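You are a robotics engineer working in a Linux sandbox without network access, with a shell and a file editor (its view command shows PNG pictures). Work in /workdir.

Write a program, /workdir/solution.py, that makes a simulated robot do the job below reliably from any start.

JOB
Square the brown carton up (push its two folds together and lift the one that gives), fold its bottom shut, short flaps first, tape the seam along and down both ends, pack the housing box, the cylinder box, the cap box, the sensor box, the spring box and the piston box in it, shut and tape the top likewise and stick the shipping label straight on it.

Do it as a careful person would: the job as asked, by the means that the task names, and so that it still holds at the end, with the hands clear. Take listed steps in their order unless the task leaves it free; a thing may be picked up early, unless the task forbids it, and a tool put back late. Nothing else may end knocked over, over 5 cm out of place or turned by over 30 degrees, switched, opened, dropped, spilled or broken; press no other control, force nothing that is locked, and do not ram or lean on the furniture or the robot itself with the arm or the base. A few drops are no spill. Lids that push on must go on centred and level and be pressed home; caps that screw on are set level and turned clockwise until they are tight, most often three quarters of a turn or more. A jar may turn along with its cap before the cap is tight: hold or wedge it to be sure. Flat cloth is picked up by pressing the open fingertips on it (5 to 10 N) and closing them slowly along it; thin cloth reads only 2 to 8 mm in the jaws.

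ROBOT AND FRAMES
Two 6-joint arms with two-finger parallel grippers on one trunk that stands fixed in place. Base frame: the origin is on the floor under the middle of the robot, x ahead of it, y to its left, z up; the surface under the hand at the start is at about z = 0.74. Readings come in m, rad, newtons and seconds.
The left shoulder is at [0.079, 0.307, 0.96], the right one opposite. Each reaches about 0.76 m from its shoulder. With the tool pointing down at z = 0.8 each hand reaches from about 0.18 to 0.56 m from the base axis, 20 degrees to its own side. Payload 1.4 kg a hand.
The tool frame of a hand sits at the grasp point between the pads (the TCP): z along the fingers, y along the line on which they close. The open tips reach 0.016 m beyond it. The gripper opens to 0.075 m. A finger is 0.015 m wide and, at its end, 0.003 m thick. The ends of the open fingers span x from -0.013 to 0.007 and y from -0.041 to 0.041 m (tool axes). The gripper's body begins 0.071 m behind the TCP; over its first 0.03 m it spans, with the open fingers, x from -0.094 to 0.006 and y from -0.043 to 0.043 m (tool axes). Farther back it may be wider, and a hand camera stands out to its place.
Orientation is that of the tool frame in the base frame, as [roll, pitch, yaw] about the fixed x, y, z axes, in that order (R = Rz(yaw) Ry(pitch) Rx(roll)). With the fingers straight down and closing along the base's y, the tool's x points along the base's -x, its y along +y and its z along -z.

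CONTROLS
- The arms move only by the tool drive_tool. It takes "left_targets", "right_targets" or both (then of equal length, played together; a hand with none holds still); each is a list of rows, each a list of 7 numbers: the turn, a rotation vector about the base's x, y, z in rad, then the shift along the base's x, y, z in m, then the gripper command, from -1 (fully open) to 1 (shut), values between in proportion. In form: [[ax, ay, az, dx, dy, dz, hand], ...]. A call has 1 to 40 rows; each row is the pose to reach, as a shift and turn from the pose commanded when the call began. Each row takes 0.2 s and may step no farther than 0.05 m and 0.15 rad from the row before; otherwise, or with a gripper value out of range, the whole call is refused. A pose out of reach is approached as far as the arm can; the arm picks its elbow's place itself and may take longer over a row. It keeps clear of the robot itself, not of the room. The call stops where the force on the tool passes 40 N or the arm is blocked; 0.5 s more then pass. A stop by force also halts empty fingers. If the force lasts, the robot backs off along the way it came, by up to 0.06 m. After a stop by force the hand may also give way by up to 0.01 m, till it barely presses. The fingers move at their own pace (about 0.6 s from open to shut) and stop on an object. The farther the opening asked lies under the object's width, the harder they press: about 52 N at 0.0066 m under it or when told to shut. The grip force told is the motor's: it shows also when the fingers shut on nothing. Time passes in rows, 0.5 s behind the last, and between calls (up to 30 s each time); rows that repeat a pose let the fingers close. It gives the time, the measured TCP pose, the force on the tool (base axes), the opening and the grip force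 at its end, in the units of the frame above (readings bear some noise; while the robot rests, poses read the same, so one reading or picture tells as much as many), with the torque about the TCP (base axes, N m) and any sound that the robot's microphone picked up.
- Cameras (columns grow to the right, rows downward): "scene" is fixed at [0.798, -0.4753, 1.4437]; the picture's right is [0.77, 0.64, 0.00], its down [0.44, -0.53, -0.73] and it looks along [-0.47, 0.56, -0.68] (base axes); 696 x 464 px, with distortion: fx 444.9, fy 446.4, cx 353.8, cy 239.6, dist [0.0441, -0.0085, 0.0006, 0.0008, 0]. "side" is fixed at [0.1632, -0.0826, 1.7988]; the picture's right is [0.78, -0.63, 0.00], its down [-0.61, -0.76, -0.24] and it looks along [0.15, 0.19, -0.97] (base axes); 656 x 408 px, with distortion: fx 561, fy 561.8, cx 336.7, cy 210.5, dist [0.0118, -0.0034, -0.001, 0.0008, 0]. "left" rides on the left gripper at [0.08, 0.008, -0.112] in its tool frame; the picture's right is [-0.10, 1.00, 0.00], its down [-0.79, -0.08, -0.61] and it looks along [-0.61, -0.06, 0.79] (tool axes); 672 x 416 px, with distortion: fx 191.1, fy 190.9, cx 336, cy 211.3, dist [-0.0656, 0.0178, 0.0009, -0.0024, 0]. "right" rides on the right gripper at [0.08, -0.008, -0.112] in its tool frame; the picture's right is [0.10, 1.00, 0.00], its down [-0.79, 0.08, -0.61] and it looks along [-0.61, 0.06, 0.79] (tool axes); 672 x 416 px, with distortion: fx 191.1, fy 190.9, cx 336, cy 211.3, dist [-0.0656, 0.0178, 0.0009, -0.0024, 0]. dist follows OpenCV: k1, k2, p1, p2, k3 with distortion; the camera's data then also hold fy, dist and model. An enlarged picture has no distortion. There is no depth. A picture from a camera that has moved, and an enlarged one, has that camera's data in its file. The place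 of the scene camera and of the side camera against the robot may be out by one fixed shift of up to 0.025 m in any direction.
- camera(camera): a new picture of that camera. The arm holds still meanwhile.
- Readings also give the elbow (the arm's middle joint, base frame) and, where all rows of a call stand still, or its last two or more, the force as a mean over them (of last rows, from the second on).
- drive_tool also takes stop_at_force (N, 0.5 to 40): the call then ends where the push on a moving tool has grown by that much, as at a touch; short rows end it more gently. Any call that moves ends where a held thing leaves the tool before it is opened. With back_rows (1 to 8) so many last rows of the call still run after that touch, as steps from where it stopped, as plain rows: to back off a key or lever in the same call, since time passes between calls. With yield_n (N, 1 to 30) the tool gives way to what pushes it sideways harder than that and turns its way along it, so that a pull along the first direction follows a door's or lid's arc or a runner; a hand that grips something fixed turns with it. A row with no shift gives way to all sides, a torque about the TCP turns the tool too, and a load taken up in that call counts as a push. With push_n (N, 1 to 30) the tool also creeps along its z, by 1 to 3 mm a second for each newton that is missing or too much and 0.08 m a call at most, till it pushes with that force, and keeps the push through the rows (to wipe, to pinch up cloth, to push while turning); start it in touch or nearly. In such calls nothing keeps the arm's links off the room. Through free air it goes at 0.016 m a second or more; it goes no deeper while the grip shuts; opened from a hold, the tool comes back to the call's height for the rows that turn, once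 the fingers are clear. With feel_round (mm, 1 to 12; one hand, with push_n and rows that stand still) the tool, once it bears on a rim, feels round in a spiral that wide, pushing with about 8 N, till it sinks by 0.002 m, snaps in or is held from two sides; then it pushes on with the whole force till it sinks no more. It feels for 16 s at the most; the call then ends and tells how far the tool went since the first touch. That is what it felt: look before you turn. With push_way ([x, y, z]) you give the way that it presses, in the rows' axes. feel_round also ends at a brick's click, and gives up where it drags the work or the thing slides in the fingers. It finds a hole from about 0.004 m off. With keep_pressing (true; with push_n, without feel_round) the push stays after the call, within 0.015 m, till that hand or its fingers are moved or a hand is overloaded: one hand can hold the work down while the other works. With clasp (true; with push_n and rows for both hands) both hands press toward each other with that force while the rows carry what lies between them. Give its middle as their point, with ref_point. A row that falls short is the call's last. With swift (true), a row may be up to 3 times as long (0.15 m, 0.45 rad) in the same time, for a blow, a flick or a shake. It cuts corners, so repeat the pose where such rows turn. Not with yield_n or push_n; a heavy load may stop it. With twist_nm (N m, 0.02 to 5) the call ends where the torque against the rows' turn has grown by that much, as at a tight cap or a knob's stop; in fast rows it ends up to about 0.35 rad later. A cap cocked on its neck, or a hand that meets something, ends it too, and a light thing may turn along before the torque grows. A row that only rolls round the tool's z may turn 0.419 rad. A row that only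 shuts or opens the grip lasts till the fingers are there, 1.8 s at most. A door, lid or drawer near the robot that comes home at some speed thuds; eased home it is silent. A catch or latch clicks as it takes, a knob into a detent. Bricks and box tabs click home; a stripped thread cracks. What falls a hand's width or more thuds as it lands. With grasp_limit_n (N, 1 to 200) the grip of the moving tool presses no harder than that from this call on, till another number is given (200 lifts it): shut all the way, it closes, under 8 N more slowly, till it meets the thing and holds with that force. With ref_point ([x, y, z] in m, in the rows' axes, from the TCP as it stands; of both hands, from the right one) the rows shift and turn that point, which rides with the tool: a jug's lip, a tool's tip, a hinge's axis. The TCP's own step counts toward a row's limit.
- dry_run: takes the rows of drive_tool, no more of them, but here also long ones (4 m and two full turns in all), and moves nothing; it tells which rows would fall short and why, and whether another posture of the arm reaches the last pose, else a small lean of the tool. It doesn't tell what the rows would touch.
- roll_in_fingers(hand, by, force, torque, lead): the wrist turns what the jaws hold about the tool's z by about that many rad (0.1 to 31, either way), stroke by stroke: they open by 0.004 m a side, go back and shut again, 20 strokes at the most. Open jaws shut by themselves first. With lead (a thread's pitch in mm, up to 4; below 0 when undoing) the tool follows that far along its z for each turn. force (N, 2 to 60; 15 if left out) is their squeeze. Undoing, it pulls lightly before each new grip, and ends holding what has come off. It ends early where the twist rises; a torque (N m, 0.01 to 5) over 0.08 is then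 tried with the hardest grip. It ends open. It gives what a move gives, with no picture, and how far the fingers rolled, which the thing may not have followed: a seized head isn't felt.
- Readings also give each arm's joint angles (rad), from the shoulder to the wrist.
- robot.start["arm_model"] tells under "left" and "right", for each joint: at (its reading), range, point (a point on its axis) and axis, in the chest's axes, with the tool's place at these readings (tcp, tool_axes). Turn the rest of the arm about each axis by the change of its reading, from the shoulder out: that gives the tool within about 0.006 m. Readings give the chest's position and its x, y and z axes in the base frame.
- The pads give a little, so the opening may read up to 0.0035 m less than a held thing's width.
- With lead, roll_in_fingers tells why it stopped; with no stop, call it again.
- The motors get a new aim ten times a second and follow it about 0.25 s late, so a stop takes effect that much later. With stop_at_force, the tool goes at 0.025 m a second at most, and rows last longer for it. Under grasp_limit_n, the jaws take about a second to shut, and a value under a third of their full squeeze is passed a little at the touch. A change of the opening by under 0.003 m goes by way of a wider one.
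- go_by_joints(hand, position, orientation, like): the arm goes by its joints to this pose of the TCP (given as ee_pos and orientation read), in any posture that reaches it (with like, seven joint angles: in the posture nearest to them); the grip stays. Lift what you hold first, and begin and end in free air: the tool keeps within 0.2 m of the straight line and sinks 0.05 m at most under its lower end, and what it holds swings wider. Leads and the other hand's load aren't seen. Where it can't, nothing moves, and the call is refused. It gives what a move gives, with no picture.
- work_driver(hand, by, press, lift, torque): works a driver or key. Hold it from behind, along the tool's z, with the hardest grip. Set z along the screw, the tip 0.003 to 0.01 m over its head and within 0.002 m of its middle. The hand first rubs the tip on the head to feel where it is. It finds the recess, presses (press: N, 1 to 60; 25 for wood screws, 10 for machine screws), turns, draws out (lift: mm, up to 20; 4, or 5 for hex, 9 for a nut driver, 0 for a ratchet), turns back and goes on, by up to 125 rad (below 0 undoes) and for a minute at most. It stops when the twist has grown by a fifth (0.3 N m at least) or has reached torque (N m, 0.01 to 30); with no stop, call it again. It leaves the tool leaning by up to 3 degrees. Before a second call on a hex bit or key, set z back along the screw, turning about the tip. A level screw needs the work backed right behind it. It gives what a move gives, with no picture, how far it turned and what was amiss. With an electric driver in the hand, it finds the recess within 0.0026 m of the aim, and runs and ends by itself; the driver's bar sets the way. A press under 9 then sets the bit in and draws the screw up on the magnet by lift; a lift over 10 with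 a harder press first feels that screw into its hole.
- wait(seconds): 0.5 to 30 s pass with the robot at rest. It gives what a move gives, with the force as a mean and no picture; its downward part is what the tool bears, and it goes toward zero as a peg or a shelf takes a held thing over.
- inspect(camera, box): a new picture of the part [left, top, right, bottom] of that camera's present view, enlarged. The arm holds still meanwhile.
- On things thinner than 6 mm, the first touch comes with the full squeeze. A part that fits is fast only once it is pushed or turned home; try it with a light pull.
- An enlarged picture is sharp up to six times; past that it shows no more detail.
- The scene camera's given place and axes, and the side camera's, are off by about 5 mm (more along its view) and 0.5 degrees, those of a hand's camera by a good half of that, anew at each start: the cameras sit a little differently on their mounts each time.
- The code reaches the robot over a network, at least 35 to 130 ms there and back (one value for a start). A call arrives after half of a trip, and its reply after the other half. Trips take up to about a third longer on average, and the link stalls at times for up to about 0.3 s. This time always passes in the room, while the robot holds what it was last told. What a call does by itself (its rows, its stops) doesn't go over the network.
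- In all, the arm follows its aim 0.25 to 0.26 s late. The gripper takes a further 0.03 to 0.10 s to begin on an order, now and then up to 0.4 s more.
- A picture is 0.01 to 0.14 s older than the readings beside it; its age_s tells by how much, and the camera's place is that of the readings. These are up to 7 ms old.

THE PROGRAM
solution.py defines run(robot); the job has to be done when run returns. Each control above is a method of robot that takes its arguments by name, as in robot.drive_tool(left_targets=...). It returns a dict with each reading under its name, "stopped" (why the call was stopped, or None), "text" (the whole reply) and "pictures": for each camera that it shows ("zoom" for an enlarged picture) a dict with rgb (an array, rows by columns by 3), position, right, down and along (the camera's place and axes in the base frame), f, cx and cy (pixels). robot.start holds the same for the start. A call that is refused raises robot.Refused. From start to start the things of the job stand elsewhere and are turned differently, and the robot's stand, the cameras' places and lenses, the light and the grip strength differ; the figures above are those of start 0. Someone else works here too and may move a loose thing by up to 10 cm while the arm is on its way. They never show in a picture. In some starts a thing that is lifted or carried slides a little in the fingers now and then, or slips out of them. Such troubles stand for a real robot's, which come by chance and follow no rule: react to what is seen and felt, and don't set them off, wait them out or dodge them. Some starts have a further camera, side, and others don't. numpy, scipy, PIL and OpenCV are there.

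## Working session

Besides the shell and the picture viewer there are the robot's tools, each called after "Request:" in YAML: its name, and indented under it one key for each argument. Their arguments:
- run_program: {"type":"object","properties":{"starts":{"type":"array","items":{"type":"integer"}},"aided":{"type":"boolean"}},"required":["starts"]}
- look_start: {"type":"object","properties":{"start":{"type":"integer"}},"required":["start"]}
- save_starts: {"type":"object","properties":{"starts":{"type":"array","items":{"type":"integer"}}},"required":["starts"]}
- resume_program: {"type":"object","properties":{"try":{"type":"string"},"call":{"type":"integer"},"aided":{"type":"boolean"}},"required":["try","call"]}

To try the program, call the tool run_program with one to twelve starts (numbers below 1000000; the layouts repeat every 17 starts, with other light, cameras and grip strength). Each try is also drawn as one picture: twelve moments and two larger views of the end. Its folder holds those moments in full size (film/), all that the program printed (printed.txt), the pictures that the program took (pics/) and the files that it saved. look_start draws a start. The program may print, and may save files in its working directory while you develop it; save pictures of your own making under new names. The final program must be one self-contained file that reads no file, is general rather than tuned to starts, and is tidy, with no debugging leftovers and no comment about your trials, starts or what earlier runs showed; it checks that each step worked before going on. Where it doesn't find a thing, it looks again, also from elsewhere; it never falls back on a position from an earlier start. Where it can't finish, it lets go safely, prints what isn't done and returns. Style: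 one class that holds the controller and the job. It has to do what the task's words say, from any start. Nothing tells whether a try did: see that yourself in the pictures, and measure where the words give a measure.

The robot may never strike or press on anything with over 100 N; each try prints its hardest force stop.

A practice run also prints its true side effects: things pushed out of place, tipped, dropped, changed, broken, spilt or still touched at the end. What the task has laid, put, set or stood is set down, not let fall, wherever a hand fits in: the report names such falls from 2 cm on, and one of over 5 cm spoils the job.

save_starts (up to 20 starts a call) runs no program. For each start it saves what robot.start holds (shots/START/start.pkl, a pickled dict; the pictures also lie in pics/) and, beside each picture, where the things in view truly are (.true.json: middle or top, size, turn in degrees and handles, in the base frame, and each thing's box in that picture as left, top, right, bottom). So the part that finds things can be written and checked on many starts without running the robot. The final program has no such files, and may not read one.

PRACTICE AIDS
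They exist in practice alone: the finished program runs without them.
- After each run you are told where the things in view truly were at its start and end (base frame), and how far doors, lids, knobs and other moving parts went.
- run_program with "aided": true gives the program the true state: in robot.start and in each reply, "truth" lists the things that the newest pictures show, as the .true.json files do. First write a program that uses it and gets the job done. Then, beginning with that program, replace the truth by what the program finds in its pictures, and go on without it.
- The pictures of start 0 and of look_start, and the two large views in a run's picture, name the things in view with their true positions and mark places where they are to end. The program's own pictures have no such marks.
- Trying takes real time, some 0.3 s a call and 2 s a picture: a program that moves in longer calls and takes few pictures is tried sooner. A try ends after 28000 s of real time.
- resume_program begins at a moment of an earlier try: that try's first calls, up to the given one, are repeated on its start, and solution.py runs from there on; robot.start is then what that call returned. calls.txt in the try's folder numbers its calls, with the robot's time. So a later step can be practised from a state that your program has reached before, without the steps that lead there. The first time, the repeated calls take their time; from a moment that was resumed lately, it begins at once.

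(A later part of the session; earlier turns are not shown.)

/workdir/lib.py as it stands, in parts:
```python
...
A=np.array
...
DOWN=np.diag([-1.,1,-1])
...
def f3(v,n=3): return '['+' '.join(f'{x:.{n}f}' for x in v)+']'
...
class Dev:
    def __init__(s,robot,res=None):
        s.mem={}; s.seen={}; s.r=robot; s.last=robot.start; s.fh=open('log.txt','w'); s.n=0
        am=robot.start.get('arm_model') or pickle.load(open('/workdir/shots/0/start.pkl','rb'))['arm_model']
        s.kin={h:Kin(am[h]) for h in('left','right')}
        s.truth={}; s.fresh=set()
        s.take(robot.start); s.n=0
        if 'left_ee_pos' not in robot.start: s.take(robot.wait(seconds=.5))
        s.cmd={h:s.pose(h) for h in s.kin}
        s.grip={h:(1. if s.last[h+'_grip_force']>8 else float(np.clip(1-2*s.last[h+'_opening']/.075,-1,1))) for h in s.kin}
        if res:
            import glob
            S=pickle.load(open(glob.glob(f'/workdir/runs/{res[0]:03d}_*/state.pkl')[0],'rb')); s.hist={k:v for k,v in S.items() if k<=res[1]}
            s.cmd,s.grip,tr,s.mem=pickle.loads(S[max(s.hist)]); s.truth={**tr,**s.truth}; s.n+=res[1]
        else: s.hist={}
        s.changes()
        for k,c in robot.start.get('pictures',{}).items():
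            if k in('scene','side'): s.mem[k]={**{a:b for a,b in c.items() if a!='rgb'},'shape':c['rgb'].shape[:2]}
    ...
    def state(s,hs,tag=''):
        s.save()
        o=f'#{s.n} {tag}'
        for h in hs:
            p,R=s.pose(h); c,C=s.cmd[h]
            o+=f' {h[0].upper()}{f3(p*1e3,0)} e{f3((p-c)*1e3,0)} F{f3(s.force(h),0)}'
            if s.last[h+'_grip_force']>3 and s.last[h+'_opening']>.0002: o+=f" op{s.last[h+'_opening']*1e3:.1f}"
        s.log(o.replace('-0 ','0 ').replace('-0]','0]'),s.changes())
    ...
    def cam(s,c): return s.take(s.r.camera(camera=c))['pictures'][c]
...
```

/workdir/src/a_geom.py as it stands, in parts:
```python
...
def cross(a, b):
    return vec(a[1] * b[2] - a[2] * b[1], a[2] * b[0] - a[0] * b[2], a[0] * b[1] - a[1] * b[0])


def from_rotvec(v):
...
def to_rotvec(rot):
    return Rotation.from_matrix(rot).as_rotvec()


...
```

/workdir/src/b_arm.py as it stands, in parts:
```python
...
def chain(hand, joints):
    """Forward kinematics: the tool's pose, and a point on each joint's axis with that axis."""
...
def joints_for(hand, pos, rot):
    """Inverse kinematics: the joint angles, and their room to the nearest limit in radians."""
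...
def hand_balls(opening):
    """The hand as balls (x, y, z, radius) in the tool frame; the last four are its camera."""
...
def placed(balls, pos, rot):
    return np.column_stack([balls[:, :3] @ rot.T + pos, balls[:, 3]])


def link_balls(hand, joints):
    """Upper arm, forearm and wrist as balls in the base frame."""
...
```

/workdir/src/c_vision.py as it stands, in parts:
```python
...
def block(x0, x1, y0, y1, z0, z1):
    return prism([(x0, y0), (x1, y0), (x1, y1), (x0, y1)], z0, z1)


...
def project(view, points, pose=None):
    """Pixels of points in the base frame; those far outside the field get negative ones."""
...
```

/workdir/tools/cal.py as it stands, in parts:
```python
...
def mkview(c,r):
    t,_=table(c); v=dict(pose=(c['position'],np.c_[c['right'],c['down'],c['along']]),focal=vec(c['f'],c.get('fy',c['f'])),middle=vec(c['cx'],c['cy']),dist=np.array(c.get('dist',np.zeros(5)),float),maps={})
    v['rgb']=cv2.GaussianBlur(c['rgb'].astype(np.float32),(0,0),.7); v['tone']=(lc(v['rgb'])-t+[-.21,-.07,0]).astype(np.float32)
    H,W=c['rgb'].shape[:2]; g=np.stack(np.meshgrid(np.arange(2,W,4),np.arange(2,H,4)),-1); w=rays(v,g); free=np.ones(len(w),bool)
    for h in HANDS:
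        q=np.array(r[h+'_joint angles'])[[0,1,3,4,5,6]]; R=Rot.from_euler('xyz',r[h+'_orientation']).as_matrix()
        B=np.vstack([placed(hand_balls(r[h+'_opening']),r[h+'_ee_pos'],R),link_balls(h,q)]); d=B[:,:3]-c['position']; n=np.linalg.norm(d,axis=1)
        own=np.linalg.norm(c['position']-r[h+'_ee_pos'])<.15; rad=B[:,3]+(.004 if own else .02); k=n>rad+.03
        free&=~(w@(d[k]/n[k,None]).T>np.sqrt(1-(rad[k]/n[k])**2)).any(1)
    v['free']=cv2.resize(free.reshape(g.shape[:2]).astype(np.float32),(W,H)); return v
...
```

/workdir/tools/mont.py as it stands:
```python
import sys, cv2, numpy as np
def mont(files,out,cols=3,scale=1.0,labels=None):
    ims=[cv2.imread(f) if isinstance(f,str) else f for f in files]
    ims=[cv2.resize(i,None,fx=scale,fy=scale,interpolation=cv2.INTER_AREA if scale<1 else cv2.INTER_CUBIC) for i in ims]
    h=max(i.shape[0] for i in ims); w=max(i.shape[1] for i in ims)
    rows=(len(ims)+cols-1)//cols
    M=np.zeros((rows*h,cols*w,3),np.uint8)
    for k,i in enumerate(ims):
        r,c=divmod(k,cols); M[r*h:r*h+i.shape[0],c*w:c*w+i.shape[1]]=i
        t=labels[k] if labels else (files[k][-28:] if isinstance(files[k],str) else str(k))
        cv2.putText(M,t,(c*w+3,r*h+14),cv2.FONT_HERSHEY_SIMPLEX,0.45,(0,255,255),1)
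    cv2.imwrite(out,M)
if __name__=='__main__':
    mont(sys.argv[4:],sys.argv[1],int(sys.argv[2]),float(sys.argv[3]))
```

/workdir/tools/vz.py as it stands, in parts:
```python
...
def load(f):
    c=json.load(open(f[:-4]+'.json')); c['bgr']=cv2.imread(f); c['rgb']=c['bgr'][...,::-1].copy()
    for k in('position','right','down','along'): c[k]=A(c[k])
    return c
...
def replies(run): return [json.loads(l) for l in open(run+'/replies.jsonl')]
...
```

View /workdir/v/a.png

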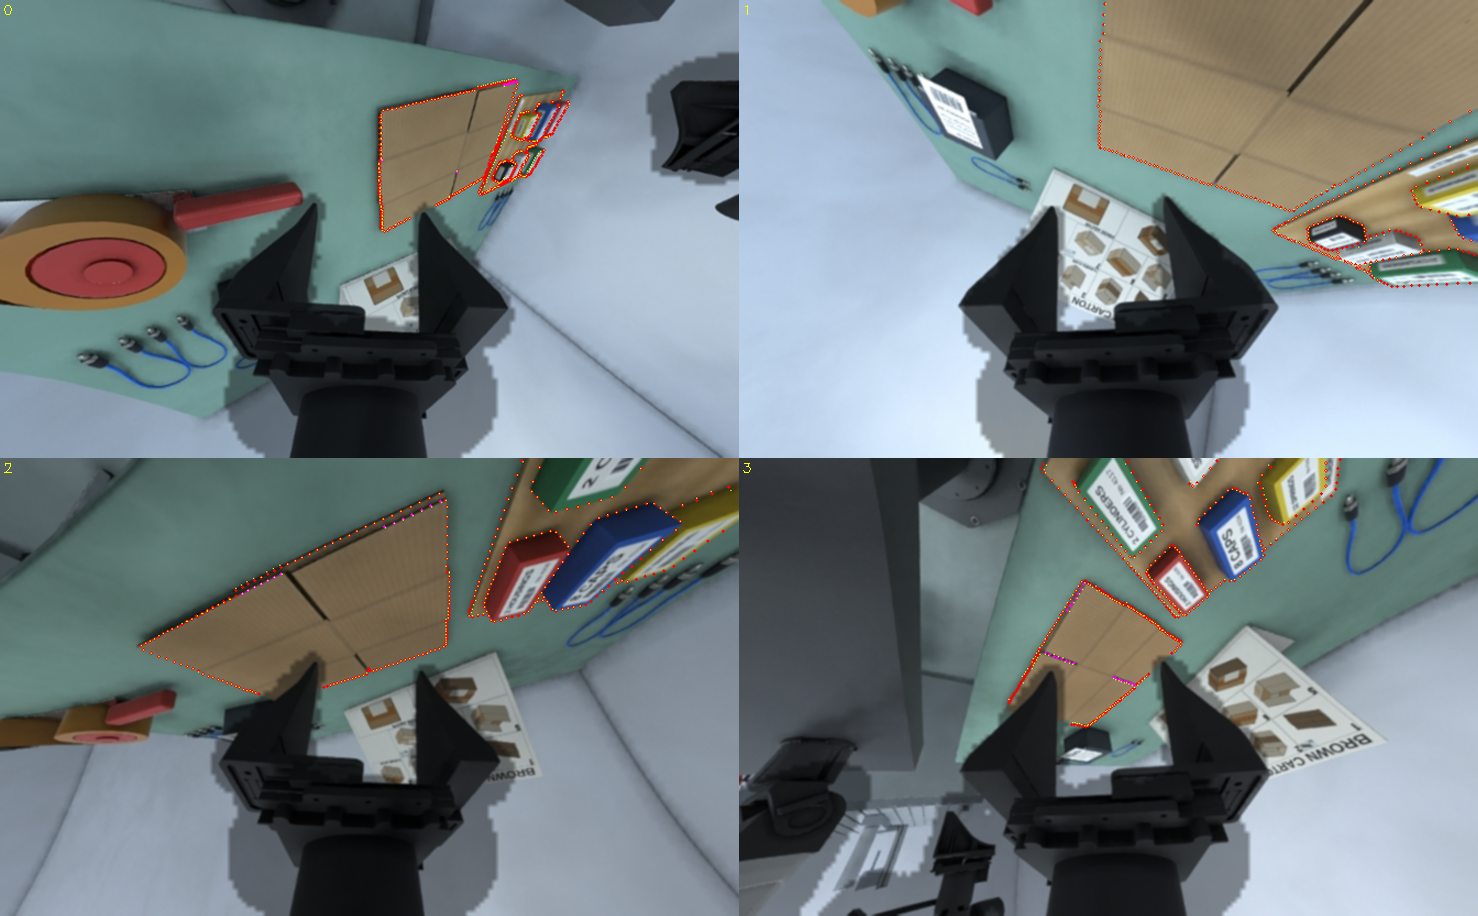

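```bash
cd /workdir; cat > tools/reg.py <<'E'
import sys,pickle; sys.path.insert(0,'tools')
from vz import f3,Rot
for f in('a_geom','b_arm'): exec(open(f'src/{f}.py').read())
D=pickle.load(open('v/cal.pkl','rb'))
def sk(v): return np.array([[0,-v[2],v[1]],[v[2],0,-v[0]],[-v[1],v[0],0]])
for (run,h),L in D.items():
    print(run,h,'fk err',f3(np.mean([chain(h,l[0]).rot.T@(chain(h,l[0]).tcp-l[4]) for l in L],0)*1e3,1),f3(np.std([chain(h,l[0]).rot.T@(chain(h,l[0]).tcp-l[4]) for l in L],0)*1e3,1),np.max([np.degrees(np.linalg.norm(to_rotvec(chain(h,l[0]).rot@Rot.from_euler('xyz',l[5]).as_matrix().T))) for l in L]).round(2))
    for mode in('j','jm','jmb','jmbg','jmbs','jmbgs','jmbk'):
        M=[];b=[]; prev=None
        for q,x,fr,md,p,o in L:
            sg=np.zeros(6) if prev is None else np.sign(q-prev); prev=q
            if fr<.6: continue
            c=chain(h,q); J=np.r_[np.cross(c.axes,c.tcp-c.points).T,c.axes.T]; B=[J]; sd=[.02,.02,.02,.05,.05,.05]
            if 'm' in mode: cam=c.rot@[.08,0,-.112]; B.append(np.block([[c.rot,sk(cam)@c.rot],[np.zeros((3,3)),c.rot]])); sd+=[.003]*3+[.005]*3
            if 'b' in mode: B.append(np.block([[np.eye(3),-sk(c.tcp-[.4,0,.74])],[np.zeros((3,3)),np.eye(3)]])); sd+=[.003]*3+[.007]*3
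            cm=[(c.points[1]+c.points[2])/2,(c.points[2]+c.points[3])/2,c.points[4],c.tcp+c.rot@[-.044,0,-.1]]; m=[1.4,1,.5,.9]
            tau=np.array([sum(mm*np.cross(cc-c.points[j],-9.8*Z)@c.axes[j] for k,(cc,mm) in enumerate(zip(cm,m)) if k+1>=j or k==3) for j in range(6)])
            if 'g' in mode: B.append((J*tau)[:,1:5]); sd+=[.005,.005,.02,.02]
            if 's' in mode: B.append((J*np.tanh(tau/.05))[:,3:5]); sd+=[.01]*2
            if 'k' in mode: B.append(J*sg); sd+=[.01]*6
            w=np.array([1/.002]*3+[1/.006]*3); M.append(np.hstack(B)*w[:,None]); b.append(x*w)
        M=np.vstack(M);b=np.hstack(b); s=np.linalg.lstsq(np.r_[M,np.diag(1/np.array(sd))],np.r_[b,np.zeros(len(sd))],rcond=None)[0]; r=(b-M@s).reshape(-1,6)/w
        print('  ',mode.ljust(6),len(r),'med',f3(np.median(abs(r[:,:3]),0)*1e3,1),f3(np.degrees(np.median(abs(r[:,3:]),0)),2),'|',*([f3(np.degrees(s[:6]),1),f3(s[6:9]*1e3,0),f3(np.degrees(s[9:12]),1),f3(s[12:15]*1e3,0),f3(np.degrees(s[15:18]),1)] if mode=='jmb' else [f3(np.degrees(s[18:]),2)]))
E
python3 tools/reg.py
```

```text
runs/046_start12 right fk err [0.1 0.1 0.1] [0.3 0.3 0.3] 0.19
   j      21 med [1.6 2.4 1.4] [0.17 0.24 0.09] | []
   jm     21 med [0.9 0.7 1.3] [0.13 0.08 0.13] | []
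   jmb    21 med [0.3 0.7 0.7] [0.07 0.10 0.13] | [0.1 0.7 -0.3 -1.6 -0.2 0.2] [4 -1 -3] [-0.2 -0.2 0.0] [-3 -3 1] [0.1 -0.5 0.1]
   jmbg   21 med [0.3 0.6 0.6] [0.08 0.09 0.13] | [0.05 -0.03 0.29 0.42]
   jmbs   21 med [0.4 0.6 0.7] [0.07 0.08 0.13] | [0.11 0.12]
   jmbgs  21 med [0.5 0.6 0.6] [0.08 0.08 0.12] | [0.05 -0.03 0.25 0.08 0.05 0.12]
   jmbk   21 med [0.4 0.6 0.6] [0.09 0.10 0.06] | [-0.08 -0.02 -0.03 -0.04 -0.04 -0.04]
runs/046_start12 left fk err [0.2 -0.0 0.0] [0.2 0.2 0.2] 0.15
   j      22 med [2.0 3.7 2.2] [0.24 0.18 0.13] | []
   jm     22 med [1.6 2.3 1.8] [0.20 0.14 0.15] | []
   jmb    22 med [0.8 1.9 0.8] [0.18 0.17 0.13] | [0.1 0.8 -0.8 3.0 1.3 -2.1] [-3 -1 0] [-0.0 -0.3 0.0] [8 -4 -2] [-0.1 0.1 -0.4]
   jmbg   22 med [0.8 1.7 0.8] [0.16 0.17 0.14] | [0.01 -0.03 0.53 0.15]
   jmbs   22 med [0.7 1.7 0.9] [0.17 0.15 0.13] | [0.20 -0.01]
   jmbgs  22 med [0.8 1.7 0.8] [0.14 0.17 0.13] | [0.00 -0.03 0.39 0.52 0.09 -0.09]
   jmbk   22 med [0.7 1.3 0.8] [0.17 0.16 0.15] | [-0.20 -0.01 0.04 -0.07 -0.06 -0.04]
runs/046_start161 right fk err [0.2 0.0 0.0] [0.3 0.3 0.3] 0.14
   j      22 med [2.8 4.8 1.4] [0.22 0.31 0.22] | []
   jm     22 med [1.8 1.8 1.5] [0.23 0.25 0.19] | []
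   jmb    22 med [0.7 0.8 0.8] [0.07 0.13 0.13] | [1.1 -0.3 0.6 -4.1 1.4 -2.5] [5 1 -7] [-0.0 0.1 -0.0] [-8 1 2] [0.1 -0.4 -0.7]
   jmbg   22 med [0.8 0.7 0.7] [0.07 0.11 0.10] | [0.06 0.07 0.26 0.25]
   jmbs   22 med [0.6 0.8 0.8] [0.07 0.13 0.11] | [0.11 0.06]
   jmbgs  22 med [0.7 0.7 0.7] [0.08 0.12 0.10] | [0.06 0.06 0.24 -0.08 0.02 0.08]
   jmbk   22 med [0.7 0.5 0.8] [0.06 0.14 0.08] | [-0.10 0.05 -0.02 -0.05 -0.02 -0.05]
runs/046_start161 left fk err [0.1 0.0 -0.1] [0.3 0.3 0.3] 0.2
   j      22 med [1.1 1.1 1.2] [0.23 0.23 0.23] | []
   jm     22 med [1.1 0.8 0.8] [0.17 0.15 0.22] | []
   jmb    22 med [0.7 1.0 0.7] [0.18 0.15 0.16] | [0.5 -0.3 0.7 -1.0 2.0 -0.6] [1 0 0] [-0.3 0.1 -0.0] [1 -2 0] [0.3 -0.3 0.0]
   jmbg   22 med [0.7 1.1 0.7] [0.15 0.11 0.18] | [0.04 0.09 0.06 0.45]
   jmbs   22 med [0.7 0.9 0.8] [0.16 0.13 0.19] | [-0.05 0.10]
   jmbgs  22 med [0.7 1.1 0.7] [0.13 0.09 0.19] | [0.04 0.08 0.10 0.11 -0.05 0.09]
   jmbk   22 med [0.6 1.0 0.6] [0.20 0.14 0.15] | [-0.09 0.01 -0.05 0.05 -0.05 0.04]
```

```bash
cd /workdir
cat > tools/fric.py <<'E'
import sys,pickle; sys.path.insert(0,'tools')
from vz import f3,Rot,replies
for f in('a_geom','b_arm'): exec(open(f'src/{f}.py').read())
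for run in sys.argv[1:]:
  S=pickle.load(open(run+'/state.pkl','rb')); R={r['n']:r for r in replies(run)}
  for h in HANDS:
    E=[];prev=None
    for n in sorted(S):
        qc=joints_for(h,*pickle.loads(S[n])[0][h])[0]; r=R[n]; q=joints_for(h,np.array(r[h+'_ee_pos']),Rot.from_euler('xyz',r[h+'_orientation']).as_matrix())[0]
        if prev is not None and abs(qc-prev).max()>.01:
            c=chain(h,q);cm=[(c.points[1]+c.points[2])/2,(c.points[2]+c.points[3])/2,c.points[4],c.tcp+c.rot@[-.044,0,-.1]]; m=[1.4,1,.5,.9]
            tau=np.array([sum(mm*np.cross(cc-c.points[j],-9.8*Z)@c.axes[j] for k,(cc,mm) in enumerate(zip(cm,m)) if k+1>=j or k==3) for j in range(6)])
            p0,R0=pc; p1,R1=pickle.loads(S[n])[0][h]; qa=joints_for(h,p1+.1*(p0-p1),from_rotvec(.1*to_rotvec(R0@R1.T))@R1)[0]
            E.append((q-qc,np.tanh((qc-qa)/.003),tau))
        prev=qc; pc=pickle.loads(S[n])[0][h]
    E=np.array(E); o=[]
    for j in range(6):
        M=np.c_[E[:,1,j],E[:,2,j],np.ones(len(E))]; s=np.linalg.lstsq(M,E[:,0,j],rcond=1e-3)[0]; o.append(f'{f3(s*1e3,1)}±{np.std(E[:,0,j]-M@s)*1e3:.1f}')
    print(h,*o)
E
python3 tools/fric.py runs/046_start12 runs/046_start161
python3 - <<'E'
import sys,os; sys.path.insert(0,'tools')
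from vz import *
ims=[]
for h in('left','right'):
    M=np.mean([cv2.imread(f'shots/{s}/pics/000_{h}.png').astype(float) for s in os.listdir('shots')],0); c=load(f'shots/0/pics/000_{h}.png'); st=pickle.load(open('shots/0/start.pkl','rb')); R=Rot.from_euler('xyz',st[h+'_orientation']).as_matrix()
    for M in(M,np.max([cv2.imread(f'runs/046_start161/pics/'+f) for f in os.listdir('runs/046_start161/pics') if f.endswith(h+'.png')],0)):
        im=cv2.resize(M[165:265,245:425],None,fx=4,fy=4,interpolation=cv2.INTER_CUBIC); im=np.clip(im*1.6,0,255).astype(np.uint8)
        for s in(1,-1):
            for p in((.007,.0375,.016),(0,.0375,.016),(-.008,.0375,.016),(-.025,.0375,-.002)):
                u=project(c,st[h+'_ee_pos']+R@(A(p)*[1,s,1]))[0]; cv2.circle(im,tuple(((u-[245,165]+.5)*4).astype(int)),2,(0,0,255),-1)
        ims.append(im)
mont(ims,'v/a.png',2,.8)
E
```

```text
left [-2.2 0.0 -0.7]±2.7 [-6.2 -0.5 4.0]±3.1 [-6.4 -3.3 16.1]±5.0 [-2.5 5.4 -2.4]±4.8 [-3.7 4.4 -0.3]±2.9 [-5.7 0.0 -1.6]±3.0
right [-2.4 0.0 -0.9]±2.2 [-6.4 -0.4 3.8]±5.7 [-5.0 0.1 0.3]±6.7 [-3.8 3.9 -1.0]±4.6 [-4.4 -2.5 0.1]±2.1 [-3.8 0.0 -1.6]±3.2
left [-1.8 0.0 0.4]±2.1 [-6.4 0.1 0.4]±4.0 [-5.3 -6.1 30.6]±5.4 [-2.8 4.4 -2.2]±4.3 [-4.0 1.8 0.4]±2.1 [-3.0 0.0 -0.4]±3.0
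right [-2.7 0.0 -0.0]±2.2 [-6.3 -0.0 0.6]±2.7 [-4.8 0.3 -0.2]±3.7 [-5.0 -5.9 0.4]±2.5 [-3.5 1.7 -1.9]±2.5 [-3.7 0.0 -1.9]±2.2
```

View /workdir/v/a.png

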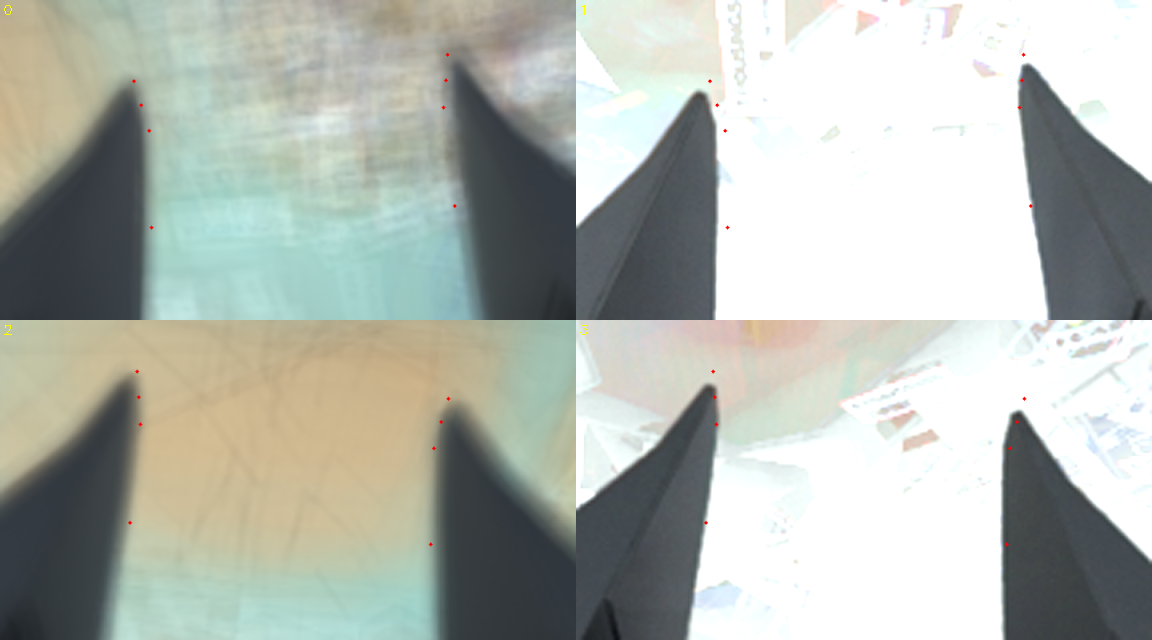

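```bash
cd /workdir; grep -n "def body" -A12 tools/s2.py; grep -n "def clear" -A10 tools/s2.py; cat > tools/sweep.py <<'E'
import sys; sys.path.insert(0,'tools')
from vz import f3
for f in('a_geom','b_arm'): exec(open(f'src/{f}.py').read())
def sk(v): return np.array([[0,-v[2],v[1]],[v[2],0,-v[0]],[-v[1],v[0],0]])
def jac(q,h='right'):
    c=chain(h,q); cam=c.rot@[.08,0,-.112]
    return np.hstack([np.r_[np.cross(c.axes,c.tcp-c.points).T,c.axes.T],np.block([[c.rot,sk(cam)@c.rot],[np.zeros((3,3)),c.rot]]),np.block([[np.eye(3),-sk(c.tcp-[.4,0,.74])],[np.zeros((3,3)),np.eye(3)]])])
def sees(c,P):
    l=c.rot.T@(P-c.tcp)-[.08,0,-.112]; z=l@[-.61,0,.79]; return z>0 and abs(l[1]/z)<.9 and -.75<l@[-.79,0,-.61]/z<-.05
rng=np.random.default_rng(0); C=[];O=[]
while len(C)<400 or len(O)<200:
    p=vec(rng.uniform(.22,.44),rng.uniform(-.42,.02),rng.uniform(.88,1.02)); R=from_rotvec(rng.normal(0,.4,3)*[1,1,2])@DOWN; q,m=joints_for('right',p,R); q=q.round(1)
    if m<.25: continue
    c=chain('right',q); H=placed(hand_balls(.075),c.tcp,c.rot); B=np.r_[H,link_balls('right',q)]
    if (B[:,2]-B[:,3]).min()<.86 or (H[:,0]-H[:,3]).min()<.17 or (B[:,0]+B[:,3]).max()>.48 or (B[:,1]-B[:,3]).min()<-.45 or (B[:,0]-B[:,1]+1.4*B[:,3]).max()>.83 or (B[:,1]+B[:,3]).max()>.08: continue
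    if sees(c,vec(.39,0,.74)): C.append(q)
    elif sees(c,vec(.36,-.42,.76)) and (B[:,1]+B[:,3]).max()<-.2: O.append(q)
sd=np.array([.015]*3+[.05]*3+[.001]*3+[.005]*3+[.006]*3+[.007]*3); w=np.array([1/.0015]*3+[1/.004]*3)
T=[]
while len(T)<60:
    q,m=joints_for('right',vec(rng.uniform(.25,.5),rng.uniform(-.45,.1),rng.uniform(.76,.95)),from_rotvec(rng.normal(0,.4,3)*[1,1,2.5])@DOWN)
    if m>0: J=jac(q); J[:,6:12]=0; T.append(J[:3])
T=np.vstack(T); Q=T.T@T/60; inf=lambda q:(jac(q)*w[:,None]).T@(jac(q)*w[:,None]); IC=[inf(q) for q in C]; IO=[inf(q)*.4 for q in O]
pools=[IC]*5+[IO]*3; pick=[0]*8
for it in range(4):
    for k in range(8):
        base=np.diag(sd**-2.)+sum(pools[j][pick[j]] for j in range(8) if j!=k); cs=[np.trace(np.linalg.solve(base+i,Q)) for i in pools[k]]; pick[k]=int(np.argmin(cs))
print(np.sqrt(min(cs)))
for k in range(8): q=(C if k<5 else O)[pick[k]]; c=chain('right',q); print(tuple(map(float,q)),f3(c.tcp,2),f3(c.rot[:,2],1),f3(c.rot[:,0],1))
E
python3 tools/sweep.py
```

```text
9:def body(S):
10-    S=S[[i for i,n in enumerate(N) if n not in('upper','fore')]]
11-    return min((np.linalg.norm(np.maximum(np.abs(S[:,:3]-[.0,0,.88])-[.13,.4,.02],0),axis=1)-S[:,3]).min()-.012,(np.hypot(S[:,0],S[:,1])-S[:,3]).min()-.005)
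12-def gun(c,u,top,s,z,tilt,phi):
13-    G=gunR(-u,tilt); r=A([*c,top])+(.1135-s)*u+z*Z; o=r-G@ROL
14-    Rg=frame([np.sin(np.radians(phi)),0,-np.cos(np.radians(phi))],x=X)
15-    return o+G@pg,G@Rg,A([[*(o+G@A(x[:3])),x[3]] for x in((-.135,-.0175,0,.02),(-.09,-.0175,0,.02),(.035,.0095,0,.058),(.139,-.051,0,.03))])
16-if __name__=='__main__':
17-  for top,phi in((.91,20),(.838,20),(.838,32)):
18-   for c in((.41,-.14),(.40,-.04),(.44,-.04),(.40,.04),(.34,-.22)):
19-    o=''
20-    for psi in(-50,-40,-30,-15):
21-      u=Rz(psi)[:,0]; v=np.cross(Z,u)
6:def clear(S,T):
7-    D=np.linalg.norm(S[:,None,:3]-T[None,:,:3],axis=2)-S[:,None,3]-T[None,:,3]
8-    return (D-np.where(LINK[:,None]|LINK[None],.05,.01)).min()
9-def body(S):
10-    S=S[[i for i,n in enumerate(N) if n not in('upper','fore')]]
11-    return min((np.linalg.norm(np.maximum(np.abs(S[:,:3]-[.0,0,.88])-[.13,.4,.02],0),axis=1)-S[:,3]).min()-.012,(np.hypot(S[:,0],S[:,1])-S[:,3]).min()-.005)
12-def gun(c,u,top,s,z,tilt,phi):
13-    G=gunR(-u,tilt); r=A([*c,top])+(.1135-s)*u+z*Z; o=r-G@ROL
14-    Rg=frame([np.sin(np.radians(phi)),0,-np.cos(np.radians(phi))],x=X)
15-    return o+G@pg,G@Rg,A([[*(o+G@A(x[:3])),x[3]] for x in((-.135,-.0175,0,.02),(-.09,-.0175,0,.02),(.035,.0095,0,.058),(.139,-.051,0,.03))])
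16-if __name__=='__main__':
0.0016350630839116267
(1.0, 0.5, 1.4, 1.3, 2.2, 0.3) [0.32 -0.06 0.96] [0.5 -0.4 -0.8] [-0.7 -0.7 -0.1]
(0.5, 0.2, 2.3, -0.2, 0.9, 1.0) [0.34 0.00 0.92] [0.2 0.8 -0.5] [-1.0 0.2 -0.1]
(-0.2, -0.4, 2.7, 0.0, 0.8, -0.7) [0.35 -0.26 0.92] [0.7 0.6 -0.5] [-0.3 -0.4 -0.9]
(0.8, 0.5, 1.3, 1.2, 1.7, -1.5) [0.41 -0.04 0.96] [0.2 0.0 -1.0] [0.6 -0.8 0.1]
(-0.1, 0.4, 2.0, 1.2, 1.1, 0.8) [0.28 -0.22 0.89] [-0.3 0.5 -0.8] [-0.4 0.7 0.6]
(0.1, -0.2, 2.5, 0.5, 2.3, -1.0) [0.30 -0.42 0.93] [0.3 -0.6 -0.7] [-0.6 -0.7 0.3]
(-0.2, -0.1, 1.9, 1.3, 1.7, 1.7) [0.32 -0.33 0.98] [0.0 -0.1 -1.0] [0.3 0.9 -0.1]
(-0.2, 0.1, 2.0, 1.1, 1.8, 1.5) [0.33 -0.35 0.91] [-0.1 -0.2 -1.0] [0.1 1.0 -0.2]
```

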